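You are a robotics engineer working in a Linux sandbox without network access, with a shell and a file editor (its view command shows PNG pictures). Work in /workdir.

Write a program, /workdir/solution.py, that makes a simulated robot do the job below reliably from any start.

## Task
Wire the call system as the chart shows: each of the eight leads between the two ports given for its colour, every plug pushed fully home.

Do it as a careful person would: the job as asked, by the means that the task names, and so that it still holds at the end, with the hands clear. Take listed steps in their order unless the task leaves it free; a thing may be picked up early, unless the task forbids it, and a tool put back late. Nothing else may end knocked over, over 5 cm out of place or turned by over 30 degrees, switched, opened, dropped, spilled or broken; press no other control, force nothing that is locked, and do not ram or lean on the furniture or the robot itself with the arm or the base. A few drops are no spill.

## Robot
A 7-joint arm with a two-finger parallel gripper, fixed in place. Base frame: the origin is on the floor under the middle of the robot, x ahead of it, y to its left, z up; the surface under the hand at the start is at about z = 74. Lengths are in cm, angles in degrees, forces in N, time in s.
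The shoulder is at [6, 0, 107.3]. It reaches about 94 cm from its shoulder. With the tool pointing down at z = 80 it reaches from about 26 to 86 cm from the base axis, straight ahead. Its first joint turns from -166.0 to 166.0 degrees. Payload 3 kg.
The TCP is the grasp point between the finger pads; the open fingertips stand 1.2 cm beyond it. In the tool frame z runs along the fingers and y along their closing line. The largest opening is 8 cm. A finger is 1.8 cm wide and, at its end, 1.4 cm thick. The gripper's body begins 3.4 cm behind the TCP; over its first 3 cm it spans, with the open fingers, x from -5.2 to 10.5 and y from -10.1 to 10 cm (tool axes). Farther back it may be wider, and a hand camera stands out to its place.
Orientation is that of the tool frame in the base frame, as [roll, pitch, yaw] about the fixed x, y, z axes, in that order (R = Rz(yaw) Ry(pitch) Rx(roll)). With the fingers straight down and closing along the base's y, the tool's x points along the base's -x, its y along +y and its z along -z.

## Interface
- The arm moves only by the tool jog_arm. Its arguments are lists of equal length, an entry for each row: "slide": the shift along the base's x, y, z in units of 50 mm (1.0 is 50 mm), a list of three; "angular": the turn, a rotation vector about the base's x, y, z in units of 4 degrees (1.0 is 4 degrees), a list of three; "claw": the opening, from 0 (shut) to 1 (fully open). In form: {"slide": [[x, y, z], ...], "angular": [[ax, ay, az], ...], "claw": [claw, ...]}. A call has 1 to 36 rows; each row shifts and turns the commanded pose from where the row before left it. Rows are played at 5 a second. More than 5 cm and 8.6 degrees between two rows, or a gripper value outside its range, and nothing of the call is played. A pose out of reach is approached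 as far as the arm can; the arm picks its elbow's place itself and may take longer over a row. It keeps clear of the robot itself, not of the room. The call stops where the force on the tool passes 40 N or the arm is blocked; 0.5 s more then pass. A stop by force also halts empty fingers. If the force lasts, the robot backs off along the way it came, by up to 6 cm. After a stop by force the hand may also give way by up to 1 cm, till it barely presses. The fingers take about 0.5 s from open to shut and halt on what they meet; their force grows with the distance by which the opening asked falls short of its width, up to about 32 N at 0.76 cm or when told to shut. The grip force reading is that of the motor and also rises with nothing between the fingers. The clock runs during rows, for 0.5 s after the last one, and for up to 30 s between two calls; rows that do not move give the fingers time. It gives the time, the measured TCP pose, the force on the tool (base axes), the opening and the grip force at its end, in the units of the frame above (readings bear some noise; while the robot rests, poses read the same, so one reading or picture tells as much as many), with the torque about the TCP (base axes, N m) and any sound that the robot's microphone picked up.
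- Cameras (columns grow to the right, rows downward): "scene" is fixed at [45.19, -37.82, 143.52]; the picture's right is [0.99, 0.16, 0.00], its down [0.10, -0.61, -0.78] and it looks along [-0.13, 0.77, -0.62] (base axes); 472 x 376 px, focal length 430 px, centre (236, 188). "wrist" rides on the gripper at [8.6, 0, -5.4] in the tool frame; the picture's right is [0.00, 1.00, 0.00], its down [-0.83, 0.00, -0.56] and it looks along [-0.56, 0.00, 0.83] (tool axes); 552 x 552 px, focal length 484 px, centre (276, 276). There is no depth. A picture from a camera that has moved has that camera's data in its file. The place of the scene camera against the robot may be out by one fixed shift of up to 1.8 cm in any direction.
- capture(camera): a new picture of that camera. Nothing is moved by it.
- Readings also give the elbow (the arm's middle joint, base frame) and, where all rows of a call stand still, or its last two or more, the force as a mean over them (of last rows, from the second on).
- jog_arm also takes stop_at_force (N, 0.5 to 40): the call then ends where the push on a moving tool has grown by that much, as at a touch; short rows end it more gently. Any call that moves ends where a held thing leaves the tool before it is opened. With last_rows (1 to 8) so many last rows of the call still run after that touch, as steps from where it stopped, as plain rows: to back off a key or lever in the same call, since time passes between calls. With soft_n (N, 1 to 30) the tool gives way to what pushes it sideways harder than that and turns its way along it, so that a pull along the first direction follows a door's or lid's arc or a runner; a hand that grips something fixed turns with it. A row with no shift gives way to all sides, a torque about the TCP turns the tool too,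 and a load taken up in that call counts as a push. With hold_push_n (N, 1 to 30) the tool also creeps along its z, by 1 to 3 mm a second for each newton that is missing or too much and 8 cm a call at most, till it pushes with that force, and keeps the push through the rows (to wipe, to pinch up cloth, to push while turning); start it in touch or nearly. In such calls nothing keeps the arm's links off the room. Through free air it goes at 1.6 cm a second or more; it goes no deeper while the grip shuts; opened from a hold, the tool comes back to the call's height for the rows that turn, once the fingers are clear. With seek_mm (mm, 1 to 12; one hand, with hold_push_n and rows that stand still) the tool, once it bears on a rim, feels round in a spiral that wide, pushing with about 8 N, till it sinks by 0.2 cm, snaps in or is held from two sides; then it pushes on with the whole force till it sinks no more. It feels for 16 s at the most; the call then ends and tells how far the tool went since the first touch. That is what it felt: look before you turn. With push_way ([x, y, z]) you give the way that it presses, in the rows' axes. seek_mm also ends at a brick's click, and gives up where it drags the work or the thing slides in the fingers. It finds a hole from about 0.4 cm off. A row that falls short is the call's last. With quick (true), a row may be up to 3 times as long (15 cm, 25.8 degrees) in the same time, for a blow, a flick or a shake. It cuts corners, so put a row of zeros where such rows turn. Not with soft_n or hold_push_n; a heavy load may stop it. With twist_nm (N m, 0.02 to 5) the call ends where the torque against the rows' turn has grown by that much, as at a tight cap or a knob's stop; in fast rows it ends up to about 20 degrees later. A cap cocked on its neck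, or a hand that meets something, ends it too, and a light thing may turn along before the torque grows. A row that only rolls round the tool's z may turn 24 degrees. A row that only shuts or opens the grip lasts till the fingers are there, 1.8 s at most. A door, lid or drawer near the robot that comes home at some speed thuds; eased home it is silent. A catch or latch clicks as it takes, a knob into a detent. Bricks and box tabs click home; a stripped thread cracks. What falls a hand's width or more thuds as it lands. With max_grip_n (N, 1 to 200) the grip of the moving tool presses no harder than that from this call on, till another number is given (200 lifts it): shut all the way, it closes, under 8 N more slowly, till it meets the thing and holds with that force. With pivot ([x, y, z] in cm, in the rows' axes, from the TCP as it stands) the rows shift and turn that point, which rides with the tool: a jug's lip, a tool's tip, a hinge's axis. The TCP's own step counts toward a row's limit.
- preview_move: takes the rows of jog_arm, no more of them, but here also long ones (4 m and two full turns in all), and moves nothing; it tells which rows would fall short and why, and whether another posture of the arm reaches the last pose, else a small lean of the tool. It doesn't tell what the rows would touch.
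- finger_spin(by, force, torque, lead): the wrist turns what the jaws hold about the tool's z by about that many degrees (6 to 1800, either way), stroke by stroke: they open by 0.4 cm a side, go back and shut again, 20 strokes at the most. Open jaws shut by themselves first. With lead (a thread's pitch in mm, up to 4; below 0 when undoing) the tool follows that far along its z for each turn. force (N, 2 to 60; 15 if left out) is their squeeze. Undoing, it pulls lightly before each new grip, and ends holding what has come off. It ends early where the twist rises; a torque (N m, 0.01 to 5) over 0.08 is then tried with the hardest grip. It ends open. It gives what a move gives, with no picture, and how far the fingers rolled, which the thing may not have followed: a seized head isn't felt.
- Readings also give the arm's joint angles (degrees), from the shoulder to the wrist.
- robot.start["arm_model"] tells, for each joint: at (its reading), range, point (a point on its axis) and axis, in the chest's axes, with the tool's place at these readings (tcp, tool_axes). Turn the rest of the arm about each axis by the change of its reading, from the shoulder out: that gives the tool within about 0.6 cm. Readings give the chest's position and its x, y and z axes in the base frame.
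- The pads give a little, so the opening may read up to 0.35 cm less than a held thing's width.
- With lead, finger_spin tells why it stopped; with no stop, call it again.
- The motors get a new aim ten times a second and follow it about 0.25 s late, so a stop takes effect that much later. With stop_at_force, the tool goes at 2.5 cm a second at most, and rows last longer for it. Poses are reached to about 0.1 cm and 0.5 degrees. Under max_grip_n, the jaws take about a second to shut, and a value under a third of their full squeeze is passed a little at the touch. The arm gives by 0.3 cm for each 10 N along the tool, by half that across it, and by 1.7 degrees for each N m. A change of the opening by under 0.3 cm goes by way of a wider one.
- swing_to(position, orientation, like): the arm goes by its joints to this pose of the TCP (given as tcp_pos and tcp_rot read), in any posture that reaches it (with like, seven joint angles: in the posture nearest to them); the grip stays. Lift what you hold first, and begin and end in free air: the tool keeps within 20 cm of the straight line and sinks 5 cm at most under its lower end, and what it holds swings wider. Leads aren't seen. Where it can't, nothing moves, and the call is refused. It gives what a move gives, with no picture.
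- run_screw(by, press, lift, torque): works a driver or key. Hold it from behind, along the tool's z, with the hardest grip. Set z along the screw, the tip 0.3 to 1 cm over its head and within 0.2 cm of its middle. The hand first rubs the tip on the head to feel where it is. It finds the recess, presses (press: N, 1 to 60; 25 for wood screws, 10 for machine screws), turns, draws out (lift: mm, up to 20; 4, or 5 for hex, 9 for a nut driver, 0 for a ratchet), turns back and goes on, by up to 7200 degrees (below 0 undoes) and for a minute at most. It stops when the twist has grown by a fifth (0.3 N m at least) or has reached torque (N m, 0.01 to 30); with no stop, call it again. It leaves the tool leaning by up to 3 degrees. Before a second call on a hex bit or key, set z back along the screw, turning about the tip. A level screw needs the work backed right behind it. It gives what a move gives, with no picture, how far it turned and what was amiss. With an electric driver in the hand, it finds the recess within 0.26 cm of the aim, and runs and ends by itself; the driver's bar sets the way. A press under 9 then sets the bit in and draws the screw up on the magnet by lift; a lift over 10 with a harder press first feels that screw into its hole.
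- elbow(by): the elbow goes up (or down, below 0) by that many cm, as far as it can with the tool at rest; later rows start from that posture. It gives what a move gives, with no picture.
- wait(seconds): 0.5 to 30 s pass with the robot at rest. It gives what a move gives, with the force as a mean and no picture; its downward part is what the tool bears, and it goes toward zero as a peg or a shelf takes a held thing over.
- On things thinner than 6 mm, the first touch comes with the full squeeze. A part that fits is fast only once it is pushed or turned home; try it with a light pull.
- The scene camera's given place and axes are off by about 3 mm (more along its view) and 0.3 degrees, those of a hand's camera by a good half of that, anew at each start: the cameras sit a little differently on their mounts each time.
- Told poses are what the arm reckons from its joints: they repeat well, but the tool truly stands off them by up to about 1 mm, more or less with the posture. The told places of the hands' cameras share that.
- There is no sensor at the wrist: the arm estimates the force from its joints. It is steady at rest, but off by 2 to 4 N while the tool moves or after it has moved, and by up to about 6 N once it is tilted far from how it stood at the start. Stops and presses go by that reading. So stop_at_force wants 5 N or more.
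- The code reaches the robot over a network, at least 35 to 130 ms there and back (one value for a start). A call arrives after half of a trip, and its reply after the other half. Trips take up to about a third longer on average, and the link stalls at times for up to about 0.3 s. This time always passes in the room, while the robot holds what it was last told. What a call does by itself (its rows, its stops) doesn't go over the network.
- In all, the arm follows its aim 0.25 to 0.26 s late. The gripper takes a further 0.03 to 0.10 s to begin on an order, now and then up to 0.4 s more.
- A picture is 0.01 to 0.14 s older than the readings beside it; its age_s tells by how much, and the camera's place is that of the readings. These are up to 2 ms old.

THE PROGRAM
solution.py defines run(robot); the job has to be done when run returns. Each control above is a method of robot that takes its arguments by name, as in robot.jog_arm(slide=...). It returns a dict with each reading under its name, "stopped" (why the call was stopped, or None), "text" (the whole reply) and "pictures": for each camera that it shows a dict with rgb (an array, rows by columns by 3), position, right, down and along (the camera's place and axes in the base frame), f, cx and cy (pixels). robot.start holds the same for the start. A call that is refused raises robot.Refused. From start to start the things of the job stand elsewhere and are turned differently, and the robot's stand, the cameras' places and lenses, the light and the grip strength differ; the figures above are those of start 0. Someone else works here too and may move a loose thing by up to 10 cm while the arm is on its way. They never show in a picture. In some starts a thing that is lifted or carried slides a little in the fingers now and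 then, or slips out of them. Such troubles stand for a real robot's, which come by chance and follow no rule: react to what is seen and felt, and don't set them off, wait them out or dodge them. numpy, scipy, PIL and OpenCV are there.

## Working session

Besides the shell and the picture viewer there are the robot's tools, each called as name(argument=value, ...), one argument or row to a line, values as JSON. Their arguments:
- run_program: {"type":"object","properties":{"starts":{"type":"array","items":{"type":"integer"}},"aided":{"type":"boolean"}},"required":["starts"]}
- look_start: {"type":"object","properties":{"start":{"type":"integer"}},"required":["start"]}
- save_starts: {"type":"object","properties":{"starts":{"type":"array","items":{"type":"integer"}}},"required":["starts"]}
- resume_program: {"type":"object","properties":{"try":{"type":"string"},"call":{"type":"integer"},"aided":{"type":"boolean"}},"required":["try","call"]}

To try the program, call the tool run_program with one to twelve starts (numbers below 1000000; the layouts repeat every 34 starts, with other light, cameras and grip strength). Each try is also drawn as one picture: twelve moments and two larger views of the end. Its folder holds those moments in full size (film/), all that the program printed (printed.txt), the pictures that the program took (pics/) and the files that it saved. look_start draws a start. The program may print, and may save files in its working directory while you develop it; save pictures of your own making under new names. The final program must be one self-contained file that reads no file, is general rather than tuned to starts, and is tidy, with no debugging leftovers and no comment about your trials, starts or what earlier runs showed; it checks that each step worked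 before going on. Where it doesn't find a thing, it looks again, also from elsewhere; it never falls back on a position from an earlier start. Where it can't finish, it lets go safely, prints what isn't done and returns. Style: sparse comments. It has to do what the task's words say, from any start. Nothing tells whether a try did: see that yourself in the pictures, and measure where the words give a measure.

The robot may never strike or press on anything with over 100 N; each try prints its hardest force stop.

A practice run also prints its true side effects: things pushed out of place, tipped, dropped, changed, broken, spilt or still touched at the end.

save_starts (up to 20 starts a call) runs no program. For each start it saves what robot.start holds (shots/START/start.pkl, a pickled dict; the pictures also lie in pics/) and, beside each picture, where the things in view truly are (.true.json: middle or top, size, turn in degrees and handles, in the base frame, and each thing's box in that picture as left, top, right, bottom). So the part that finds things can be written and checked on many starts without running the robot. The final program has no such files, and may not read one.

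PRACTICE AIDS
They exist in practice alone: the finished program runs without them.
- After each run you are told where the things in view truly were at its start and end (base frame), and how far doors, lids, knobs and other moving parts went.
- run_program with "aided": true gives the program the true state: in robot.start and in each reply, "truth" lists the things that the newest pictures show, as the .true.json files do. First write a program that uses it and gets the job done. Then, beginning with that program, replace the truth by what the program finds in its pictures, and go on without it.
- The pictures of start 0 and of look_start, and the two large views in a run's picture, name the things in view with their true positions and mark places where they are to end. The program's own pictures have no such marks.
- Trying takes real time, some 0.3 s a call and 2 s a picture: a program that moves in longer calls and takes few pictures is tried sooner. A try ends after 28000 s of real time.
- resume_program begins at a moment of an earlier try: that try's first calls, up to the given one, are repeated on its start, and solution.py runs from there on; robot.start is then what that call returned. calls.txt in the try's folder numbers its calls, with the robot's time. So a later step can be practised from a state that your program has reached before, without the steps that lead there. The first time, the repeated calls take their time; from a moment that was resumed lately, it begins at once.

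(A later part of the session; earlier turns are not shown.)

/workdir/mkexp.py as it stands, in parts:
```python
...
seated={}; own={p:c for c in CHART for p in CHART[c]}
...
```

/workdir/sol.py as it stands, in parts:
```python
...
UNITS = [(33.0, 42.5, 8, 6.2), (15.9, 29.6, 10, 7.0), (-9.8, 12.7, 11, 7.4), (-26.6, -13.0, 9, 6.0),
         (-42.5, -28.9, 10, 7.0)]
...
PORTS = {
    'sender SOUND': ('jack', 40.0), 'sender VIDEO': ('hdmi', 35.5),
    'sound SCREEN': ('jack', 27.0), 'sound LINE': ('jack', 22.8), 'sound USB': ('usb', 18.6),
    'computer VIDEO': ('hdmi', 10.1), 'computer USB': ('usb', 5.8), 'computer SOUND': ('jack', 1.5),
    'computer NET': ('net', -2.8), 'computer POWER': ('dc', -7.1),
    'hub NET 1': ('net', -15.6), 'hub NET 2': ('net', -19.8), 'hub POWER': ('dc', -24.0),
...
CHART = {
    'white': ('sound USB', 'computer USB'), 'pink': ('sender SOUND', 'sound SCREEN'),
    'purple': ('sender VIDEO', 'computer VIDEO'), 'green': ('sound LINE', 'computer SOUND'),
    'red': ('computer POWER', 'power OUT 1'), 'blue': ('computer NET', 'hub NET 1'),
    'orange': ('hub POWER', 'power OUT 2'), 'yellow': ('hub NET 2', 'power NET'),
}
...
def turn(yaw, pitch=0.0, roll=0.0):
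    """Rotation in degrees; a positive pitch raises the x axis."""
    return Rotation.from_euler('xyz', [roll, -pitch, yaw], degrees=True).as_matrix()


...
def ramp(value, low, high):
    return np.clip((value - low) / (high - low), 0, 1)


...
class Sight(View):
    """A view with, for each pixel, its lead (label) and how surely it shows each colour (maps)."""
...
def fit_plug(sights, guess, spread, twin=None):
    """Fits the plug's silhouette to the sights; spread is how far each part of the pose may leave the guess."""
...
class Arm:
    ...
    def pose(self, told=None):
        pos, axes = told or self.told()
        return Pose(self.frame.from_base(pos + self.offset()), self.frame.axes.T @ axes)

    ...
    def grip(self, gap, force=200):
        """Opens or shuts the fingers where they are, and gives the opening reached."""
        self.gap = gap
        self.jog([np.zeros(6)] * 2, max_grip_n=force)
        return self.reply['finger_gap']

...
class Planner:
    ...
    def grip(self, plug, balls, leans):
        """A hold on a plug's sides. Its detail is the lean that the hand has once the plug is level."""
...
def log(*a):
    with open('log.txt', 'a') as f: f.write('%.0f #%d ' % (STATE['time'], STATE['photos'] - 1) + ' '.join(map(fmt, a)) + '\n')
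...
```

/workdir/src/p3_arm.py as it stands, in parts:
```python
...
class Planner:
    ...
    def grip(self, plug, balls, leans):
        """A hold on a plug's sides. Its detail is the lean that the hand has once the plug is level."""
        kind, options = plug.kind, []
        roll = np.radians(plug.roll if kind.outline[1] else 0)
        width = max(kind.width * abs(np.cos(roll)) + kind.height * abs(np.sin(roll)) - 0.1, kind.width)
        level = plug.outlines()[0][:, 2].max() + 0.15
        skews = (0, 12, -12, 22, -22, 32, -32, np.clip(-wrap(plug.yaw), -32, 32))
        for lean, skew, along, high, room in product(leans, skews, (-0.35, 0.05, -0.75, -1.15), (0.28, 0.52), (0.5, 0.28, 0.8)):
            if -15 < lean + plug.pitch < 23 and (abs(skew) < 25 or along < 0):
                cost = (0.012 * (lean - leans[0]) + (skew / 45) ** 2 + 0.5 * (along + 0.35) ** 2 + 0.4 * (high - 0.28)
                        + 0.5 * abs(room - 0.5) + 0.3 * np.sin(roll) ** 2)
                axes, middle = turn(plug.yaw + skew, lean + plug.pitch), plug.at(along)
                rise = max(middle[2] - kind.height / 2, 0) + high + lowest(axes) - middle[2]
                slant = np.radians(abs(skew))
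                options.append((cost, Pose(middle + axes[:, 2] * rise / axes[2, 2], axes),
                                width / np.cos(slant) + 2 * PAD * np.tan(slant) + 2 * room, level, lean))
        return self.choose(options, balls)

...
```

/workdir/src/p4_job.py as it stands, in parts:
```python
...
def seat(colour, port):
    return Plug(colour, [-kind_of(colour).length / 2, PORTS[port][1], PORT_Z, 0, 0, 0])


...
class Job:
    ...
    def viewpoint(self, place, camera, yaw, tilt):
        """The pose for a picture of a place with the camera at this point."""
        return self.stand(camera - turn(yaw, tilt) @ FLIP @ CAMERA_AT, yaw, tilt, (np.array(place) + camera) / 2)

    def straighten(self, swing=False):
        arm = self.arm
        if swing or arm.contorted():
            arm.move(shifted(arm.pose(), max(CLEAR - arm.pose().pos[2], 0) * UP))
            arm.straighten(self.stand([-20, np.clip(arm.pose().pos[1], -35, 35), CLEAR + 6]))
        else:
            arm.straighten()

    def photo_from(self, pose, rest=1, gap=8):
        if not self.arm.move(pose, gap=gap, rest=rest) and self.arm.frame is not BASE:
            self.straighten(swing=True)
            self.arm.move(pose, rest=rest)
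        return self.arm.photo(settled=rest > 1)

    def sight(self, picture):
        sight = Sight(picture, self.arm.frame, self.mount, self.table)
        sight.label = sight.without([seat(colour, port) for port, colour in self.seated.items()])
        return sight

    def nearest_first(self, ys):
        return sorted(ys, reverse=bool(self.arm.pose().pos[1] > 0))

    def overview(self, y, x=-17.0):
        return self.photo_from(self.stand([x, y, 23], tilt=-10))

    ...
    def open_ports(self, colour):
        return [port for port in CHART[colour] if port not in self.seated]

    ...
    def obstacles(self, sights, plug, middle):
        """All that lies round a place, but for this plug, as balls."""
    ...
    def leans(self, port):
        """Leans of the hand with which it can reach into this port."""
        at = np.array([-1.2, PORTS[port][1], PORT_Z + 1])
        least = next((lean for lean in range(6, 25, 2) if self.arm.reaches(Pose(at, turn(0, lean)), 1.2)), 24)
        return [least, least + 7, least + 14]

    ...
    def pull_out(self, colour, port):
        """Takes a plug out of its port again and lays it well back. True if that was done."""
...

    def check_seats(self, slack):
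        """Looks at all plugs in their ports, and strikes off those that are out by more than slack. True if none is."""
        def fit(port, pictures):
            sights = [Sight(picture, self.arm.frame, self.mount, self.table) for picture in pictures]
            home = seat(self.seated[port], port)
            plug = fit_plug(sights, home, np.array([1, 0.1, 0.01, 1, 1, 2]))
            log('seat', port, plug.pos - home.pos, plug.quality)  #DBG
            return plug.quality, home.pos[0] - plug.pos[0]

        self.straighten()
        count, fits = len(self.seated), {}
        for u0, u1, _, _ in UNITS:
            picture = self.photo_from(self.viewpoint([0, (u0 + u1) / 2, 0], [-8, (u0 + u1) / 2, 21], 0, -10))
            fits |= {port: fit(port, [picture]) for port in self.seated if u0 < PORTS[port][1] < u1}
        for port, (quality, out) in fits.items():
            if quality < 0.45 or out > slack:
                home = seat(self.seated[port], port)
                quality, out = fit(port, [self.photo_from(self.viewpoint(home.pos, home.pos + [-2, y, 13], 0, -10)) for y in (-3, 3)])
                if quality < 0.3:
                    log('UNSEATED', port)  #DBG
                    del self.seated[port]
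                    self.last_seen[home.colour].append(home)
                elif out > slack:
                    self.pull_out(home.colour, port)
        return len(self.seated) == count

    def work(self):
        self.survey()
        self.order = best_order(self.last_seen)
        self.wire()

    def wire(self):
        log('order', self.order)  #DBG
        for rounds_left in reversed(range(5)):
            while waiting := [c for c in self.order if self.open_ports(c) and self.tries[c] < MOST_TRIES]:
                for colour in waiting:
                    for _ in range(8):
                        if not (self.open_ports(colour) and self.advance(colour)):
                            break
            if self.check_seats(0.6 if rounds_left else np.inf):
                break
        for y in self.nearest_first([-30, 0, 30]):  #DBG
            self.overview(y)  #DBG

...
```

```bash
cd /workdir && python3 sl.py '033_start*' | cut -c1-170 | head -330
```

```text
== runs/033_start1/log.txt ['1314', '#187']
   13 #3  order (blue yellow orange red pink green white purple)
  ok: blue blue yellow yellow orange orange red
   392 #52 red 1 #55(-7.3 -1.1 0.5 y62 p-0 r-2) g0.74 TAKE1.09 insT SEATED computer POWER 8 SWING
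  ok: pink
   487 #62 pink 1 #65(-5.3 30.8 0.6 y4 p0 r8) g6.10 #68p0.12@-9 31 b3.6 TAKE0.35 spot -13 34
  ok: pink green green
   686 #87 white 3 #90(-6.0 35.8 0.4 y-16 p-7 r-2) g2.68 #93(-5.0 37.1 0.6 y-25 p-2 r46) g21.98 #96p0.30@-12 38 b6.6 TAKE0.35 spot -12 47
   744 #98 white 1 #101(-12.0 46.5 0.8 y-0 p4 r46) g0.81 #104(-10.7 47.9 0.7 y-18 p0 r52) g10.39 TAKE1.50 insF-1.49 -0.00 -0.16 pushF pushF spot -14 35 !F(-13 35 4) !F(-1
  ok: white white
   967 #118 purple 1 #121(-8.4 17.1 0.7 y-55 p-6 r-7) g16.31 #124(-9.6 15.4 0.6 y-50 p-3 r1) g11.90 #127p0.31@-12 23 b6.6 TAKE0.35 spot -18 28 !F(-17 25 2) !F(-15 24 1)
   1018 #129 purple 1 #132(-9.4 17.2 0.9 y-41 p-4 r13) g2.41 #135(-10.3 20.4 0.8 y-47 p-12 r0) g1.22 #138p2.10@-14 21 b5.6 #141p0.76@-20 24 b12.6 #144p0.12@-13 23 b4.1 TA
  ok: purple
   1130 #151 purple 1 #154(-9.8 18.1 1.0 y-35 p-23 r-1) g1.33 #157p0.80@-12 20 b3.1 TAKE0.00
   1168 #159 purple 1 #162(-9.6 17.9 0.7 y-38 p-10 r-0) g1.70 #165p0.58@-12 20 b3.1 TAKE0.51 spot -23 16 !F(-14 20 3)
   1210 #167 purple 1 #170(-10.8 17.8 0.7 y-48 p-7 r2) g1.50 #173p1.06@-13 20 b2.6 #176p0.63@-18 27 b11.6 TAKE0.35 spot -12 24
  ok: purple
== runs/033_start14/log.txt ['1090', '#168']
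   13 #3  order (yellow orange red blue green purple white pink)
  ok: yellow yellow orange orange red
   298 #44 red 1 #47(-3.9 -7.7 0.6 y21 p-0 r2) gnone #50p0.14@-7 -9 b3.1 TAKE0.36 spot -16 -9
  ok: red blue
   442 #62 blue 1 #65(-6.5 -9.1 0.6 y19 p-5 r0) g1.33 #68p0.54@-12 -11 b6.1 TAKE0.36 spot -13 -5
  ok: blue green green purple purple white white
   824 #105 pink 1 #108(-6.5 29.1 0.6 y29 p1 r21) g3.30 #111(-8.1 30.2 0.7 y43 p1 r0) g4.44 #114p1.63@-13 22 b10.1 #117p1.03@-14 21 b11.6 #120p0.94@-14 25 b7.6
   869 #123 pink 3 #126(-6.5 29.1 0.7 y29 p2 r18) g3.46 #129(-8.1 30.2 0.7 y44 p1 r0) g4.30 #132p1.76@-13 22 b10.1 #135p0.94@-14 19 b13.1 #138p0.83@-11 27 b4.1 TAKE-1
   932 #140 pink 1 #143(-6.5 29.7 0.7 y43 p2 r3) g12.96 #146(-8.0 30.2 0.6 y44 p1 r1) g2.00 #149p0.94@-11 25 b6.1 #152p0.53@-14 25 b7.6 TAKE0.36 spot -13 32
  ok: pink pink
== runs/033_start19/log.txt ['1222', '#165']
   14 #3  order (yellow orange red blue pink green white purple)
  ok: yellow yellow
   156 #24 orange 1 #27(-1.7 -27.9 0.6 y25 p5 r3) g0.49 TAKE1.01 !left(-4 -36 5) insF-1.46 0.50 -0.68 pushF pushF spot -12 -31
   229 #31 orange 1 #34(-1.8 -34.9 0.6 y-37 p-1 r-1) g1.09 #37(-2.4 -23.4 0.6 y10 p-0 r2) gnone #40p0.21@-6 -32 b5.1 TAKE0.31 spot -8 -29
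  ok: orange
   332 #50 orange 1 #53(-2.7 -23.0 0.6 y18 p0 r0) gnone #56p0.07@-6 -24 b3.6 TAKE0.34 spot -12 -28
  ok: orange red red blue
   573 #81 blue 1 #84(-6.5 -8.9 0.5 y18 p-3 r1) g2.58 #87p0.68@-15 -12 b9.1 TAKE0.34 spot -17 -4 !F(-25 -8 2)
  ok: blue pink pink
   767 #104 green 1 #107(-6.4 -6.2 0.6 y44 p-5 r-4) g0.51 !F(-7 -7 3) TAKE-1
  ok: green
   860 #117 green 1 #120(-7.9 -12.6 1.1 y-73 p-22 r-1) gnone #123p0.34@-9 -8 b4.6 TAKE0.34 spot -16 0 !LIM40(-20 2 1)
  ok: green white white purple
   1119 #148 purple 1 #151(-4.9 18.6 0.5 y-15 p0 r-4) g2.09 #154p0.49@-13 20 b8.6 TAKE0.34 spot -13 25
  ok: purple
== runs/033_start24/log.txt ['950', '#120']
   12 #3  order (yellow orange red blue pink green white purple)
  ok: yellow yellow orange orange red red
   336 #44 blue 1 #47(-14.5 -14.5 0.5 y15 p0 r3) g3.48 #50(-14.3 -11.3 0.6 y9 p0 r-0) g2.99 #53p0.21@-19 -16 b5.1 !F(-19 -16 1) TAKE0.36 spot -20 -22
  ok: blue
   440 #63 blue 1 #66(-14.4 -11.4 0.5 y9 p0 r-1) g1.51 #69p0.07@-17 -12 b2.6 TAKE0.60 spot -19 -7
  ok: blue pink pink green green white
   790 #101 white 1 #104(-11.5 30.2 0.6 y60 p-2 r6) g0.15 TAKE1.54 !F(-13 19 10) LOW WAY insT SEATED sound USB 14
  ok: purple purple
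== runs/033_start27/log.txt ['1258', '#175']
   14 #3  order (blue yellow orange red pink green purple white)
  ok: blue
   104 #19 blue 1 #22(-4.9 -17.7 0.5 y-21 p-1 r-2) g1.20 #25p0.07@-8 -16 b3.6 TAKE0.36 spot -12 -20
  ok: blue yellow yellow orange orange red red pink
   519 #67 pink 1 #70(-13.9 33.8 0.6 y34 p1 r4) g0.43 !LIM40(-15 33 2) TAKE0.00
  ok: pink green green
   692 #87 purple 1 #90(-7.5 17.9 0.5 y-50 p-1 r1) g0.17 TAKE1.92 !F(-9 28 11) LOW WAY !F(-9 30 6) spot -22 24
  ok: purple
   808 #102 purple 3 #105(-21.1 20.9 1.1 y-101 p0 r113) g0.91 TAKE1.08 spot -15 32
   861 #108 purple 1 #111(-13.6 30.3 0.6 y-5 p-6 r-6) g0.36 !F(-14 30 3) TAKE-1
   889 #113 purple 1 #116(-14.0 29.1 0.7 y4 p-4 r-10) g0.57 !F(-14 29 3) TAKE-1
   918 #118 purple 1 #121(-14.6 27.9 0.7 y15 p-2 r-13) g0.89 !F(-15 28 3) TAKE-1
   952 #125 purple 3 #128(-14.8 27.0 0.7 y22 p-3 r-11) g1.22 #131pinf #134pinf !F(-15 27 3) TAKE-1
   996 #137 purple 2 #140(-16.6 25.5 0.7 y40 p-2 r-12) g0.61 !LIM40(-17 25 3) TAKE-1
  ok: white white
   1143 #153 purple 2 #156(-15.7 21.7 0.8 y78 p-2 r-8) g1.33 #159pinf #162pinf !F(-16 21 3) TAKE-1
  ok: purple
== runs/033_start28/log.txt ['854', '#106']
   14 #3  order (blue orange yellow red pink green white purple)
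  ok: blue blue orange orange yellow yellow red red pink pink green green white white purple
   752 #89 purple 1 #92(-9.9 20.4 0.6 y25 p-0 r0) g1.44 #95p0.42@-15 18 b5.6 TAKE0.34 spot -16 23
  ok: purple
== runs/033_start29/log.txt ['989', '#134']
   13 #3  order (yellow orange red blue pink purple green white)
  ok: yellow yellow orange orange red red blue
   398 #53 blue 2 #56(-8.1 -9.2 0.5 y-0 p-1 r-4) g1.27 #59p0.13@-12 -9 b4.1 TAKE0.35 spot -13 -3
  ok: blue pink pink purple purple green
   717 #94 green 1 #97(-10.4 13.5 0.5 y39 p-0 r-3) g1.16 #100p0.00@-12 12 b2.6 TAKE0.64 spot -17 14
  ok: green white
   857 #112 white 1 #115(-15.8 27.7 0.5 y2 p-4 r6) g0.78 TAKE0.00
   886 #117 white 1 #120(-14.6 30.1 0.5 y66 p-0 r11) g1.77 #123p0.28@-16 28 b2.6 TAKE0.61 spot -21 26
  ok: white
== runs/033_start30/log.txt ['989', '#124']
   14 #3  order (blue yellow orange red purple green white pink)
  ok: blue blue yellow yellow
   242 #34 orange 1 #37(-15.3 -23.5 0.6 y4 p2 r4) g0.67 TAKE0.00
  ok: orange
   325 #47 orange 1 #50(-4.9 -25.4 0.5 y17 p-0 r1) g0.45 TAKE1.05 insF1.49 -0.14 -0.15 spot -12 -31
   381 #54 orange 1 #57(-2.2 -36.3 0.6 y-24 p-1 r1) gnone #60p0.15@-6 -35 b4.1 TAKE0.35 spot -12 -44 !F(-13 -41 2)
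  ok: orange red red purple purple green green white white pink pink
== runs/033_start31/log.txt ['1154', '#141']
   14 #3  order (yellow orange red blue pink purple green white)
  ok: yellow yellow orange orange red red blue
   393 #49 blue 1 #52(-2.6 -19.8 0.6 y-17 p3 r-2) gnone #55p0.26@-8 -18 b6.1 TAKE0.35 spot -8 -15
   437 #57 blue 1 #60(-2.6 -20.1 0.6 y-23 p-1 r-1) gnone #63p0.24@-8 -18 b5.6 TAKE0.34 spot -20 -18 !F(-17 -17 2)
   482 #65 blue 1 #68(-5.3 -25.7 0.4 y-44 p-0 r8) g4.56 #71p0.39@-11 -20 b8.1 PULL OUT computer NET g0.00 TAKE1.52 !POP(-5 -3 4) LIFTED [-23.91 -7.11 13.87] spot -18 -6
  ok: blue blue pink pink purple purple green green
   951 #116 white 1 #119(-17.3 33.5 0.5 y-28 p-4 r-0) g0.13 TAKE1.50 !F(-19 34 12) LOW WAY !F(-12 17 6) spot -12 23
   1006 #122 white 1 #125(-12.2 22.8 0.6 y-6 p-6 r1) g0.10 TAKE1.52 !left(-14 23 10) LOST
  ok: white white
== runs/033_start32/log.txt ['1277', '#176']
   13 #3  order (yellow orange red blue green purple white pink)
  ok: yellow yellow orange orange red red blue blue green green
   528 #64 purple 1 #67(-14.6 12.8 0.5 y-16 p0 r-4) g2.20 #70(-14.4 16.1 0.5 y-16 p0 r-3) g2.37 #73p0.25@-20 14 b6.1 TAKE0.36 spot -20 6
  ok: purple purple white white pink
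   839 #103 pink 1 #106(-2.3 25.1 0.6 y34 p-0 r14) gnone #109p0.58@-11 22 b9.6 TAKE0.36 spot -12 27 !POPF(-16 27 2) seat?sound LINE -0.75 q0.75
   904 #118 pink 1 #121(-2.6 21.8 0.6 y-15 p-0 r-3) gnone #124p0.35@-9 24 b7.1 TAKE0.37 spot -8 27
   947 #126 pink 1 #129(-4.9 24.4 0.6 y-12 p0 r-4) g0.35 TAKE0.15
   977 #131 pink 1 #134(-2.8 21.3 0.6 y-32 p-0 r2) gnone #137p0.26@-8 24 b6.1 PULL OUT sender SOUND g0.00 TAKE1.07 !POP(-5 40 4) LIFTED [-24.12 35.36 14.04] spot -22 36
   1072 #142 pink 1 #145(-17.9 25.1 0.6 y-4 p-0 r8) g0.47 TAKE0.00
  ok: pink
   1155 #155 pink 1 #158(-16.9 24.1 0.5 y-47 p1 r0) g0.72 TAKE1.05 insT SEATED sound SCREEN 16 seat?computer VIDEO 2.05 q0.00 seat?computer VIDEO 2.68 q0.00 UNSEATED comp
  ok: purple
== runs/033_start33/log.txt ['1250', '#171']
   13 #3  order (yellow orange red blue green purple white pink)
  ok: yellow yellow orange
   192 #29 orange 1 #32(-13.7 -22.1 0.6 y25 p1 r1) g1.66 #35p0.88@-16 -24 b3.1 !F(-16 -24 2) TAKE0.36 spot -20 -15
  ok: orange red red blue
   447 #60 blue 1 #63(-3.5 -18.0 0.5 y45 p0 r-7) gnone #66p0.94@-9 -23 b7.1
  ok: green green purple purple white white
   761 #97 pink 1 #100(-8.0 27.3 0.7 y24 p1 r7) g2.39 #103(-9.1 28.8 0.6 y41 p1 r-0) g9.04 #106p1.13@-15 24 b7.6 #109p0.87@-15 23 b8.6 #112p1.38@-15 24 b7.6 #115p1.03@-15
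  ok: pink pink
   937 #127 blue 1 #130(-3.5 -18.0 0.5 y45 p0 r-7) gnone #133p1.01@-9 -23 b7.1 #136p1.52@-10 -23 b8.6 TAKE0.36 spot -12 -17 !F(-13 -19 2)
   988 #138 blue 1 #141(-2.7 -19.9 0.6 y20 p2 r2) gnone #144p0.59@-8 -22 b6.1 TAKE0.37 spot -19 -13 !F(-13 -19 2)
   1029 #146 blue 1 #149(-2.7 -21.3 0.6 y8 p1 r-2) gnone #152p0.40@-8 -22 b5.6 PULL OUT computer NET g0.00 TAKE1.53 !POP(-5 -3 4) LIFTED [-24.16 -7.46 13.98] spot -22 -22
  ok: blue blue
== runs/033_start6/log.txt ['1362', '#191']
   14 #3  order (blue yellow orange red pink purple green white)
  ok: blue blue yellow yellow orange
   294 #39 orange 1 #42(-4.2 -20.4 0.5 y24 p-0 r-3) g6.45 #45p0.95@-12 -24 b9.1
  ok: red
   365 #51 red 1 #54(-3.9 -3.4 0.5 y52 p0 r-2) gnone #57p0.33@-6 -7 b4.1 !LIM40(-7 -6 1) TAKE0.35 spot -12 -9
  ok: red pink pink purple purple green green white
   801 #102 white 1 #105(-16.1 33.9 0.5 y45 p-3 r8) g1.50 #108p0.51@-20 26 b9.6 TAKE0.00
   843 #110 white 1 #113(-16.4 34.5 0.6 y79 p2 r12) g1.70 #116p0.07@-17 32 b2.6 TAKE0.58 spot -21 21 !F(-18 28 2)
   886 #118 white 1 #121(-16.8 32.9 0.6 y95 p4 r12) g0.21 TAKE1.54 !F(-17 30 11) LOW WAY !F(-14 21 6) spot -13 13 !F(-14 21 6) !F(-7 21 13) SNAG
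   938 #125 white 1 #128(-14.2 25.8 0.6 y101 p4 r7) g0.72 TAKE1.54 !left(-13 14 12) LOST
   978 #130 white 1 #133(-9.3 27.1 0.7 y76 p-5 r10) g3.13 #136p0.59@-10 24 b3.6 TAKE0.35 spot -22 8 !F(-13 20 2) !F(-7 22 13) SNAG
   1027 #139 white 1 #142(-8.3 25.8 0.7 y64 p-8 r7) g1.58 #145p0.60@-10 23 b3.1 PULL OUT sound USB g0.00 TAKE1.54 !POP(-4 18 4) LIFTED [-23.82 13.89 13.97] spot -18 30
  ok: white
   1181 #156 orange 1 #159(-4.2 -20.4 0.5 y24 p-0 r-3) g6.07 #162p1.44@-12 -24 b8.6 #165p1.53@-12 -24 b9.1
  ok: white
   1252 #171 orange 1 #174(-4.2 -20.4 0.4 y24 p1 r-5) g7.08 #177p1.41@-12 -24 b8.6 #180p1.34@-12 -24 b9.1 TAKE0.35 spot -14 -19 !F(-16 -24 3)
  ok: orange
```

```bash
cd /workdir && for r in 028 030 033; do for f in runs/${r}_start*/log.txt; do grep -n -B3 -A3 '40 N\|passed 40\|passes' $f | cut -c1-260 | sed "s|^|$(echo $f | cut -d/ -f2) |"; done; done | head -150
```

```text
028_start1 73-494 #66 inspect pink [-4.44 30.97 0.63 9.70 -1.54 5.82] 0.91 
028_start1 74-494 #66 grip 7.04 rel [-1.66 0.14 1.39] skew 0.00 gap 1.67 lean 20 entry [0.00 0.00]
028_start1 75-501 #69 pinch 0.14 [-8.97 30.20 1.28] [9.70 0.00] gap 1.50 head/behind (9.70 4.60) entry [0.00 0.00]
028_start1 76:511 #69   !move [-8.94 30.23 1.28] None (-1.50 0.70 1.00) stopped in row 4: the force on the tool passed its limit at 40 N (the readings are from after the stop); the commanded pose is now the measured one
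028_start1 77-513 #69 take 0.35 [0.05 0.02 -0.01] (-1.70 0.90 0.80)
028_start1 78-514 #69 spot -12.00 37.00 hand [-16.17 35.06 1.35] [25.00 0.00] 2.29
028_start1 79-537 #72 find pink 2 (([-11.81 36.46 0.56 11.75] 0.67))
028_start11 53-385 #49 find red 1 (([-13.74 0.14 0.60 28.34] 0.84) ([-13.60 -1.47 0.60 43.32] 0.83))
028_start11 54-391 #52 inspect red [-13.64 -1.54 0.59 43.07 1.07 -0.76] 0.84 
028_start11 55-391 #52 grip 0.69 rel [-1.22 -0.21 1.40] skew 22.00 gap 2.92 lean 20 entry [0.00 0.00]
028_start11 56:404 #52   !move [-14.44 -2.54 2.33] None (-0.10 1.40 0.70) stopped in row 2: the force on the tool passed its limit at 40 N (the readings are from after the stop); the commanded pose is now the measured one
028_start11 57-404 #52 take 0.00 [-0.04 -0.03 0.37] (-0.10 1.40 0.70)
028_start11 58-420 #54 find red 1 (([-13.72 0.69 0.60 31.24] 0.84) ([-13.32 -1.04 0.59 41.00] 0.85))
028_start11 59-426 #57 inspect red [-13.29 -1.08 0.54 41.05 0.45 -1.31] 0.84 
030_start22 64-431 #69 take 0.59 [0.07 -0.01 -0.02] (-1.20 0.10 1.20)
030_start22 65-432 #69 spot -21.00 -14.00 hand [-23.60 -14.00 1.35] [0.00 0.00] 2.28
030_start22 66-435 #69   !move [-17.04 -17.91 2.21] None (0.80 -1.80 2.20) stopped in row 12: the force on the tool changed by as much as was asked; the commanded pose now lies on the row's line, as far along as the tool got
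030_start22 67:437 #70   !move [-16.63 -18.32 2.14] None (-2.20 -1.30 5.90) stopped in row 3: the force on the tool passed its limit at 40 N (the readings are from after the stop); the commanded pose is now the measured one
030_start22 68-451 #71 find blue 1 (([-16.89 -14.51 0.56 80.28] 0.94) ([-14.75 -15.35 0.54 71.70] 0.86))
030_start22 69-457 #74 inspect blue [-14.81 -15.43 0.48 70.66 -1.40 -5.36] 0.84 
030_start22 70-457 #74 grip 12.00 rel [-0.44 -0.13 1.35] skew 0.00 gap 2.15 lean 20 entry [0.70 -1.21]
030_start23 40-309 #42 inspect blue [-2.68 -15.29 0.61 17.75 2.79 0.60] 0.87 
030_start23 41-309 #42 grip none
030_start23 42-316 #45 pinch 0.22 [-7.05 -16.68 1.28] [-4.25 -0.00] gap 2.24 head/behind (15.75 4.60) entry [0.00 0.00]
030_start23 43:324 #45   !move [-7.07 -16.70 1.29] None (0.70 1.40 -0.70) stopped in row 3: the force on the tool passed its limit at 40 N (the readings are from after the stop); the commanded pose is now the measured one
030_start23 44-326 #45 take 0.33 [-0.03 -0.02 0.00] (0.90 1.00 -1.10)
030_start23 45-327 #45 spot -9.00 -15.00 hand [-13.17 -13.06 1.35] [-45.00 -0.00] 1.71
030_start23 46-348 #47 find blue 1 (([-4.40 -22.05 0.60 -29.59] 0.86))
030_start25 116-846 #100 inspect pink [-17.23 21.96 0.55 -71.94 -0.08 -2.31] 0.76 
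030_start25 117-846 #100 grip 1.19 rel [-0.05 -0.06 1.01] skew 12.00 gap 2.52 lean 6 entry [2.80 0.00]
030_start25 118-852 #103 pinch 0.15 [-18.43 25.86 1.28] [-55.94 -0.00] gap 2.18 head/behind (-75.94 4.10) entry [0.00 0.00]
030_start25 119:863 #103   !move [-18.52 25.85 1.30] None (-0.70 -0.30 0.10) stopped in row 1: the force on the tool passed its limit at 40 N (the readings are from after the stop); the commanded pose is now the measured one
030_start25 120-863 #103 take 1.26 [-0.10 -0.01 0.02] (-0.70 -0.30 0.10)
030_start25 121:864 #104   !move [-18.52 25.85 1.31] None (-0.20 -0.70 0.50) stopped in row 1: the force on the tool passed its limit at 40 N (the readings are from after the stop); the commanded pose is now the measured one
030_start25 122-880 #106 find pink 2 (([-17.30 21.95 0.69 -72.58] 0.77))
030_start25 123-886 #109 inspect pink [-17.27 21.95 0.60 -71.81 0.08 0.83] 0.77 
030_start25 124-886 #109 grip 1.20 rel [-0.05 -0.01 1.01] skew 12.00 gap 2.52 lean 6 entry [2.80 0.00]
033_start19 126-872 #123 pinch 0.34 [-9.09 -8.41 2.10] [-38.83 -0.00] gap 2.83 head/behind (-78.83 4.60) entry [0.00 0.00]
033_start19 127-885 #123 take 0.34 [-0.00 -0.00 0.02] (-1.30 -4.00 0.40)
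033_start19 128-886 #123 spot -16.00 0.00 hand [-20.17 1.94 1.35] [15.00 0.00] 1.90
033_start19 129:898 #124   !move [-20.31 1.96 1.28] None (-0.90 -2.60 0.60) stopped in row 2: the force on the tool passed its limit at 40 N (the readings are from after the stop); the commanded pose is now the measured one
033_start19 130-912 #125 find green 1 (([-17.12 0.04 0.56 -41.04] 0.80))
033_start19 131-918 #128 inspect green [-17.06 -0.00 0.50 -40.78 -0.92 4.41] 0.84 
033_start19 132-918 #128 grip 0.00 rel [-0.46 0.08 1.01] skew 0.00 gap 2.11 lean 6 entry [0.00 0.00]
033_start27 73-519 #67 find pink 1 (([-13.87 33.72 0.62 34.02] 0.80))
033_start27 74-525 #70 inspect pink [-13.87 33.75 0.64 33.58 1.01 4.20] 0.79 
033_start27 75-525 #70 grip 0.43 rel [-1.25 -0.00 1.40] skew 12.00 gap 2.52 lean 20 entry [0.00 0.00]
033_start27 76:536 #70   !move [-14.80 33.15 2.33] None (1.30 -0.60 -1.20) stopped in row 2: the force on the tool passed its limit at 40 N (the readings are from after the stop); the commanded pose is now the measured one
033_start27 77-536 #70 take 0.00 [0.05 0.17 0.38] (1.30 -0.60 -1.20)
033_start27 78-551 #72 find pink 1 (([-13.65 34.71 0.62 40.86] 0.89))
033_start27 79-557 #75 inspect pink [-13.62 34.77 0.58 41.08 1.28 0.76] 0.88 
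033_start27 --
033_start27 143-996 #137 find purple 2 (([-16.43 25.46 0.37 43.62] 0.65))
033_start27 144-1003 #140 inspect purple [-16.57 25.46 0.70 40.47 -1.54 -11.86] 0.71 
033_start27 145-1003 #140 grip 0.61 rel [-0.45 -0.20 0.95] skew 0.00 gap 3.06 lean 6 entry [-0.70 1.21]
033_start27 146:1013 #140   !move [-16.97 25.16 2.57] None (-0.70 0.00 -0.30) stopped in row 3: the force on the tool passed its limit at 40 N (the readings are from after the stop); the commanded pose is now the measured one
033_start27 147-1013 #140 take -1 [-0.06 0.00 1.01] (-0.70 0.00 -0.30)
033_start27 148-1027 #142 find white 1 (([-14.09 40.40 0.62 2.37] 0.92) ([-14.33 37.96 0.60 13.88] 0.92))
033_start27 149-1033 #145 inspect white [-14.27 38.03 0.52 14.51 -2.56 7.40] 0.84 
033_start6 51-371 #54 inspect red [-3.89 -3.36 0.48 51.95 0.37 -2.07] 0.81 
033_start6 52-371 #54 grip none
033_start6 53-377 #57 pinch 0.33 [-6.46 -6.54 1.28] [11.95 0.00] gap 2.78 head/behind (51.95 4.10) entry [0.00 0.00]
033_start6 54:385 #57   !move [-6.52 -6.50 1.28] None (0.80 -1.10 0.30) stopped in row 4: the force on the tool passed its limit at 40 N (the readings are from after the stop); the commanded pose is now the measured one
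033_start6 55-388 #57 take 0.35 [-0.05 0.03 0.01] (0.80 -1.10 0.30)
033_start6 56-389 #57 spot -12.00 -9.00 hand [-15.72 -10.73 1.35] [-15.00 -0.00] 0.91
033_start6 57-410 #59 find red 1 (([-12.56 -9.02 0.56 29.27] 0.86))
```

```bash
cd /workdir && cat > t23.py <<'E'
import glob,re,collections,numpy as np
rows=[]
for f in sorted(glob.glob('runs/0*_start*/log.txt')):
    if f.split('/')[1][:3] not in ('026','027','028','030','032','033'): continue
    L=open(f).read().splitlines()
    for i,l in enumerate(L):
        if ' take ' in l:
            j=i-1
            while '!move' in L[j]: j-=1
            m=re.search(r'grip ([\d.]+) rel \[(.*?)\] skew (\S+) gap (\S+) lean (\d+)',L[j])
            if not m or 'PULL' in L[j-1]: continue
            # only when the last-inspected plug was the cheapest
            k=re.search(r'inspect (\w+) \[(.*?)\]',L[j-1])
            if not k: continue
            if float(m[1])>0.8 and ' grip ' in L[j-2]: continue
            held=float(l.split()[3]); nxt=' '.join(L[i+1:i+8])
            nxt=nxt.split(' find ')[0]
            res='seat' if 'SEATED' in nxt else 'lost' if 'LOST' in nxt else 'insF' if 'insert False' in nxt else 'miss' if 0<=held<0.8 else 'stop' if held<0 else 'other'
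            rel=list(map(float,m[2].split()))
            rows.append((f.split('/')[1],l.split()[0],k[1],float(m[1]),rel[0],float(m[3]),int(m[5]),held,res))
print(len(rows),collections.Counter(r[-1] for r in rows))
for name,key in (('along',lambda r:round(r[4]/0.2)*0.2),('skew',lambda r:round(abs(r[5])/10)*10),('lean',lambda r:r[6]),('cost',lambda r:round(r[3]/0.2)*0.2)):
    d=collections.defaultdict(collections.Counter)
    for r in rows: d[round(key(r),2)][r[-1]]+=1
    print(name)
    for k in sorted(d): print('  ',k,dict(d[k]))
for r in rows:
    if r[-1]!='seat': print(r)
E
python3 t23.py
```

```text
604 Counter({'seat': 565, 'other': 11, 'stop': 8, 'miss': 8, 'lost': 7, 'insF': 5})
along
   -1.6 {'seat': 5, 'miss': 2, 'lost': 1}
   -1.4 {'seat': 1}
   -1.2 {'miss': 6, 'seat': 11, 'insF': 2}
   -1.0 {'seat': 12}
   -0.8 {'seat': 39, 'other': 2, 'stop': 1}
   -0.6 {'seat': 21, 'lost': 1, 'insF': 1, 'other': 1}
   -0.4 {'seat': 447, 'insF': 1, 'stop': 2, 'other': 6, 'lost': 4}
   -0.2 {'seat': 2}
   0.0 {'other': 2, 'stop': 5, 'seat': 27, 'lost': 1, 'insF': 1}
skew
   0 {'seat': 464, 'other': 7, 'stop': 7, 'lost': 5, 'miss': 2, 'insF': 3}
   10 {'seat': 77, 'miss': 4, 'lost': 1, 'stop': 1, 'other': 2}
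   20 {'other': 1, 'seat': 17, 'miss': 2, 'insF': 2, 'lost': 1}
   30 {'seat': 7, 'other': 1}
lean
   6 {'other': 10, 'seat': 495, 'stop': 7, 'insF': 2, 'lost': 5}
   8 {'seat': 3}
   12 {'seat': 3}
   13 {'seat': 31, 'lost': 1, 'insF': 1, 'other': 1}
   18 {'seat': 1}
   20 {'seat': 32, 'miss': 8, 'lost': 1, 'insF': 2, 'stop': 1}
cost
   0.0 {'seat': 407, 'other': 2, 'lost': 3}
   0.2 {'seat': 73, 'stop': 2, 'insF': 3, 'other': 6}
   0.4 {'other': 1, 'seat': 42, 'lost': 1, 'stop': 2, 'insF': 2, 'miss': 3}
   0.6 {'other': 1, 'seat': 26, 'miss': 4, 'lost': 1, 'stop': 3}
   0.8 {'seat': 15, 'stop': 1, 'miss': 1, 'lost': 1}
   1.0 {'lost': 1, 'seat': 2, 'other': 1}
('027_start4', '813', 'white', 0.49, -0.05, 22.0, 6, 1.08, 'other')
('028_start1', '1045', 'purple', 0.65, -0.05, 0.0, 6, 1.92, 'other')
('028_start1', '1901', 'purple', 0.26, -0.05, 0.0, 6, -1.0, 'stop')
('028_start10', '671', 'green', 0.53, -1.25, 12.0, 20, 0.0, 'miss')
('028_start11', '218', 'blue', 0.32, -0.64, 12.0, 13, 1.48, 'lost')
('028_start11', '404', 'red', 0.69, -1.22, 22.0, 20, 0.0, 'miss')
('028_start11', '873', 'white', 0.24, -0.45, -22.0, 6, 1.52, 'insF')
('028_start12', '216', 'orange', 0.14, -0.48, 0.0, 6, -1.0, 'stop')
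('028_start12', '773', 'white', 0.16, -0.45, 0.0, 6, 1.54, 'other')
('028_start4', '760', 'white', 0.55, -0.05, 0.0, 6, 1.53, 'lost')
('028_start7', '230', 'orange', 0.63, -1.57, 0.0, 20, 0.28, 'miss')
('028_start7', '1198', 'white', 0.3, -0.63, 0.0, 13, 1.5, 'insF')
('028_start7', '1519', 'red', 0.12, -0.46, 0.0, 6, 1.12, 'other')
('028_start7', '1569', 'red', 0.0, -0.46, 0.0, 6, 1.12, 'other')
('028_start7', '1612', 'red', 0.11, -0.86, 0.0, 6, 1.12, 'other')
('030_start15', '164', 'blue', 0.98, -1.61, 22.0, 20, 1.5, 'lost')
('030_start18', '787', 'purple', 0.4, -0.05, 0.0, 6, -1.0, 'stop')
('030_start20', '570', 'blue', 0.16, -0.04, 0.0, 6, 1.74, 'insF')
('030_start21', '73', 'yellow', 0.0, -0.45, 0.0, 6, 1.55, 'lost')
('030_start23', '741', 'white', 0.1, -0.48, 0.0, 6, 1.55, 'lost')
('030_start26', '823', 'white', 0.1, -0.45, 0.0, 6, 1.07, 'other')
('033_start19', '175', 'orange', 0.49, -1.14, -22.0, 20, 1.01, 'insF')
('033_start19', '783', 'green', 0.51, -0.76, -12.0, 20, -1.0, 'stop')
('033_start27', '536', 'pink', 0.43, -1.25, 12.0, 20, 0.0, 'miss')
('033_start27', '709', 'purple', 0.17, -0.59, 12.0, 13, 1.92, 'other')
('033_start27', '827', 'purple', 0.91, -0.46, 32.0, 6, 1.08, 'other')
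('033_start27', '876', 'purple', 0.36, -0.05, 4.97, 6, -1.0, 'stop')
('033_start27', '904', 'purple', 0.57, -0.05, 0.0, 6, -1.0, 'stop')
('033_start27', '933', 'purple', 0.89, -0.05, 0.0, 6, -1.0, 'stop')
('033_start27', '1013', 'purple', 0.61, -0.45, 0.0, 6, -1.0, 'stop')
('033_start29', '872', 'white', 0.78, -1.64, 0.0, 20, 0.0, 'miss')
('033_start30', '259', 'orange', 0.67, -1.22, -22.0, 20, 0.0, 'miss')
('033_start30', '342', 'orange', 0.45, -1.17, 0.0, 20, 1.05, 'insF')
('033_start31', '968', 'white', 0.13, -0.48, 0.0, 6, 1.5, 'other')
('033_start31', '1021', 'white', 0.1, -0.45, 0.0, 6, 1.52, 'lost')
('033_start32', '963', 'pink', 0.35, -1.16, -12.0, 20, 0.15, 'miss')
('033_start32', '1088', 'pink', 0.47, -1.25, 12.0, 20, 0.0, 'miss')
('033_start6', '903', 'white', 0.21, -0.85, 12.0, 6, 1.54, 'other')
('033_start6', '957', 'white', 0.72, -0.45, 0.0, 6, 1.54, 'lost')
```

```bash
cd /workdir && cat >> t23.py <<'E'
print('-----')
d=collections.defaultdict(collections.Counter)
for f in sorted(glob.glob('runs/0*_start*/log.txt')):
    if f.split('/')[1][:3] not in ('026','027','028','030','032','033'): continue
    L=open(f).read().splitlines()
    for i,l in enumerate(L):
        if ' take ' in l:
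            j=i-1
            while '!move' in L[j]: j-=1
            m=re.search(r'grip ([\d.]+) rel \[(.*?)\] skew (\S+) gap (\S+) lean (\d+)',L[j])
            k=re.search(r'inspect (\w+) \[(.*?)\]',L[j-1])
            if not m or not k: continue
            held=float(l.split()[3]); nxt=' '.join(L[i+1:i+8]).split(' find ')[0]
            res='seat' if 'SEATED' in nxt else 'lost' if 'LOST' in nxt else 'insF' if 'insert False' in nxt else 'miss' if 0<=held<0.8 else 'stop' if held<0 else 'other'
            x,y,z=map(float,m[2].split()); a=np.radians(int(m[5])); pose=list(map(float,k[2].split()))
            if abs(pose[5])>25: continue
            tipx,tipz=x+1.2*np.sin(a),z-1.2*np.cos(a)
            xr=max(tipx-0.9*np.cos(a),-1.1)
            depth=-(tipz+(xr-tipx)*np.tan(a))
            d[(k[1] in ('pink','green','red','orange'),round(depth/0.05)*0.05)][res]+=1
for k in sorted(d): print(k[0],'%.2f'%k[1],dict(d[k]))
E
python3 t23.py | sed -n '/-----/,$p'
```

```text
-----
False -0.25 {'lost': 1, 'seat': 2, 'miss': 1}
False -0.15 {'seat': 3}
False -0.10 {'seat': 4}
False -0.05 {'seat': 1}
False 0.00 {'seat': 2}
False 0.05 {'lost': 1, 'seat': 12, 'other': 1}
False 0.10 {'seat': 6, 'lost': 1}
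False 0.15 {'other': 1, 'insF': 1, 'seat': 2}
False 0.20 {'seat': 5}
False 0.25 {'seat': 8}
False 0.30 {'seat': 217, 'other': 4, 'stop': 2, 'lost': 4}
False 0.35 {'seat': 16, 'insF': 1, 'stop': 4}
False 0.40 {'seat': 5}
True -0.20 {'seat': 1, 'miss': 2}
True -0.15 {'miss': 3}
True -0.10 {'seat': 1}
True -0.05 {'seat': 6, 'miss': 1}
True 0.00 {'stop': 1, 'seat': 7}
True 0.05 {'seat': 4}
True 0.10 {'seat': 2, 'insF': 2, 'miss': 1}
True 0.15 {'seat': 4}
True 0.20 {'seat': 14, 'other': 1}
True 0.25 {'seat': 229, 'other': 2, 'stop': 1}
True 0.30 {'seat': 14}
True 0.35 {'seat': 1}
```

```bash
cd /workdir && cp -r src src_v5 && python3 - <<'E'
p='src/p4_job.py'; s=open(p).read()
old=s[s.index("    def check_seats(self, slack):"):s.index("    def work(self):")]
new='''    def check_seats(self, slack, skew=np.inf):
        """Looks at the plugs in their ports, and frees those that stand out or askew by more than that. True if none does."""
        def fit(port, pictures):
            sights = [Sight(picture, self.arm.frame, self.mount, self.table) for picture in pictures]
            home = seat(self.seated[port], port)
            plug = fit_plug(sights, home, np.array([1, 0.1, 0.01, 1, 1, 2]))
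            log('seat', port, plug.pos - home.pos, plug.quality)  #DBG
            return plug.quality, home.pos[0] - plug.pos[0], abs(home.pos[1] - plug.pos[1])

        self.straighten()
        count, fits = len(self.seated), {}
        for u0, u1, _, _ in UNITS:
            picture = self.photo_from(self.viewpoint([0, (u0 + u1) / 2, 0], [-8, (u0 + u1) / 2, 21], 0, -10))
            fits |= {port: fit(port, [picture]) for port in self.seated if u0 < PORTS[port][1] < u1}
        for port, (quality, out, aside) in sorted(fits.items(), key=lambda item: -item[1][2]):
            if port in self.seated and (quality < 0.45 or out > slack or aside > skew):
                home = seat(self.seated[port], port)
                stands = [self.viewpoint(home.pos, home.pos + [-2, y, 13], 0, -10) for y in (-3, 3)]
                quality, out, aside = fit(port, [self.photo_from(pose) for pose in stands])
                if quality < 0.3:
                    log('UNSEATED', port)  #DBG
                    del self.seated[port]
                    self.last_seen[home.colour].append(home)
                elif out > slack:
                    self.pull_out(home.colour, port)
                elif aside > skew and not self.open_ports(home.colour):
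                    # The lead is taut, hooked round another one. Its far end comes out first, to slacken it.
                    log('ASKEW', port)  #DBG
                    if self.pull_out(home.colour, *set(CHART[home.colour]) - {port}):
                        self.pull_out(home.colour, port)
        return len(self.seated) == count

'''
s=s.replace(old,new)
s=s.replace("if self.check_seats(0.6 if rounds_left else np.inf):","if self.check_seats(0.6 if rounds_left else np.inf, 0.33 if rounds_left > 2 else np.inf):")
open(p,'w').write(s)
p='src/p3_arm.py'; s=open(p).read()
old=s[s.index("        for lean, skew, along, high, room in product(leans"):s.index("                axes, middle = turn(plug.yaw + skew")]
new='''        alongs, highs, rooms = (-0.35, 0.05, -0.75, -1.15), (0.28, 0.52, 0.14), (0.5, 0.28, 0.8)
        for lean, skew, along, high, room in product(leans, skews, alongs, highs, rooms):
            bite = kind.height / 2 - high - np.tan(np.radians(lean)) * max(-0.25 - along, 0)
            if -15 < lean + plug.pitch < 23 and (abs(skew) < 25 or along < 0) and (high > 0.2 or bite < 0.3):
                cost = (0.012 * (lean - leans[0]) + (skew / 45) ** 2 + 0.5 * (along + 0.35) ** 2 + 0.4 * abs(high - 0.28)
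                        + 0.5 * abs(room - 0.5) + 0.3 * np.sin(roll) ** 2 + ramp(bite, 0.05, -0.25))
'''
s=s.replace(old,new); open(p,'w').write(s)
E
python3 mkexp.py 033_start24 935
```

```text
['433', '928.7', 's', 'jog_arm'] 16
```

```bash
cd /workdir && sed -i 's/Its far end comes out first/Its other end comes out first/' src/p4_job.py && sed -n 430,440p runs/033_start24/calls.txt; grep -n SEATED runs/033_start24/log.txt | tail -1; python3 mkexp.py 033_start24 941
```

```text
430 922.6 s capture
431 924.0 s jog_arm
432 927.8 s jog_arm
433 928.7 s jog_arm
434 936.3 s jog_arm
435 937.8 s elbow
436 939.6 s jog_arm
437 939.6 s capture
438 941.7 s jog_arm
439 941.7 s capture
440 944.5 s jog_arm
134:928 #115 SEATED sender VIDEO 16
['437', '939.6', 's', 'capture'] 16
```

resume_program(
  try="033_start24",
  call=437,
)

```text
start 24: the program ran to its end; ended at 974 s after 28 calls; force stops 0; side effects: red lead a is still touched; picture: runs/034_start24/film.png
truly, at the start (base frame, cm): white lead middle [42.0, 42.3, 74.3]; white plug middle [52.9, 48.0, 74.6], turned -69.0 degrees; white plug middle [53.6, 43.9, 74.6], turned -73.0 degrees; pink lead middle [39.0, 36.8, 74.3]; pink plug middle [50.5, 38.5, 74.6], turned -94.0 degrees; pink plug middle [51.5, 34.7, 74.6], turned -90.0 degrees; purple lead middle [39.6, 27.0, 74.3]; purple plug middle [51.5, 28.5, 74.6], turned -93.0 degrees; purple plug middle [51.3, 24.1, 74.6], turned -93.0 degrees; green lead middle [37.3, 12.4, 74.4]; green plug middle [47.6, 18.5, 74.6], turned -73.0 degrees; green plug middle [49.6, 14.4, 74.6], turned -72.0 degrees; red lead middle [37.0, 10.4, 74.4]; red plug middle [49.0, 9.0, 74.6], turned -111.0 degrees; red plug middle [47.6, 4.8, 74.6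], turned -104.0 degrees; blue lead middle [32.6, -4.6, 74.3]
truly, at the end (base frame, cm): white lead middle [46.7, 24.9, 75.6]; white plug middle [57.6, 29.1, 77.5], turned -90.0 degrees; pink lead middle [48.9, 39.2, 76.1]; pink plug middle [57.8, 50.5, 77.5], turned -89.0 degrees; purple lead middle [47.9, 33.2, 76.0]; purple plug middle [57.6, 46.0, 77.5], turned -90.0 degrees; purple plug middle [57.6, 20.7, 77.5], turned -90.0 degrees; green lead middle [51.8, 16.8, 76.1]; green plug middle [57.9, 33.2, 77.5], turned -88.0 degrees; green plug middle [57.9, 12.0, 77.5], turned -90.0 degrees; red lead middle [50.6, -3.5, 76.6]; red plug middle [51.3, 3.3, 79.2], turned -90.0 degrees; red plug middle [57.6, -20.6, 77.5], turned -101.0 degrees; blue lead middle [46.2, 1.1, 75.9]; blue plug middle [57.8, 7.7, 77.5], turned -90.0 degrees; blue plug middle [57.9, -5.1, 77.5], turned -90.0 degrees
* abs(x + 12)
            ~~~~~~~~~~~~~~~~~~~~~~~~~~~~~~~~~~~~~~~~~~~~~~~~~~~~~~~~~~~~~~~~~~~~~~~^~~~~~~~~~~~~~~~~~~~
ValueError: operands could not be broadcast together with shapes (4,1) (136,400)
```

```bash
cd /workdir && python3 - <<'E'
p='src/p4_job.py'; s=open(p).read()
s=s.replace("""        del self.seated[port]
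        hold = self.planner.grip(plug, self.obstacles(self.look_at""","""        del self.seated[port]
        self.wide = [self.sight(self.overview(np.clip(plug.pos[1] + y, -44, 44), -21)) for y in self.nearest_first([-10, 10])]
        hold = self.planner.grip(plug, self.obstacles(self.look_at""")
open(p,'w').write(s)
E
python3 mkexp.py 033_start24 941
```

```text
['437', '939.6', 's', 'capture'] 16
```

resume_program(
  try="033_start24",
  call=437,
)

```text
start 24: the program ran to its end; ended at 1186 s after 127 calls; force stops 0; side effects: none; picture: runs/035_start24/film.png
truly, at the start (base frame, cm): white lead middle [42.0, 42.3, 74.3]; white plug middle [52.9, 48.0, 74.6], turned -69.0 degrees; white plug middle [53.6, 43.9, 74.6], turned -73.0 degrees; pink lead middle [39.0, 36.8, 74.3]; pink plug middle [50.5, 38.5, 74.6], turned -94.0 degrees; pink plug middle [51.5, 34.7, 74.6], turned -90.0 degrees; purple lead middle [39.6, 27.0, 74.3]; purple plug middle [51.5, 28.5, 74.6], turned -93.0 degrees; purple plug middle [51.3, 24.1, 74.6], turned -93.0 degrees; green lead middle [37.3, 12.4, 74.4]; green plug middle [47.6, 18.5, 74.6], turned -73.0 degrees; green plug middle [49.6, 14.4, 74.6], turned -72.0 degrees; red lead middle [37.0, 10.4, 74.4]; red plug middle [49.0, 9.0, 74.6], turned -111.0 degrees; red plug middle [47.6, 4.8, 74.6], turned -104.0 degrees; blue lead middle [32.6, -4.6, 74.3]
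truly, at the end (base frame, cm): white lead middle [46.6, 24.9, 75.9]; white plug middle [57.6, 29.1, 77.5], turned -90.0 degrees; white plug middle [57.6, 16.3, 77.5], turned -90.0 degrees; pink lead middle [48.9, 39.2, 76.2]; pink plug middle [57.8, 50.5, 77.5], turned -89.0 degrees; pink plug middle [57.8, 37.5, 77.5], turned -90.0 degrees; purple lead middle [47.9, 33.2, 76.1]; purple plug middle [57.6, 46.0, 77.5], turned -90.0 degrees; purple plug middle [57.6, 20.6, 77.5], turned -90.0 degrees; green lead middle [53.8, 16.6, 77.4]; green plug middle [57.9, 33.2, 77.5], turned -88.0 degrees; green plug middle [57.9, 12.0, 77.5], turned -91.0 degrees; red lead middle [54.2, -3.5, 78.0]; red plug middle [57.7, 3.4, 77.5], turned -90.0 degrees; red plug middle [57.7, -20.9, 77.5], turned -93.0 degrees; blue lead middle [48.5, 0.8, 76.9]
```

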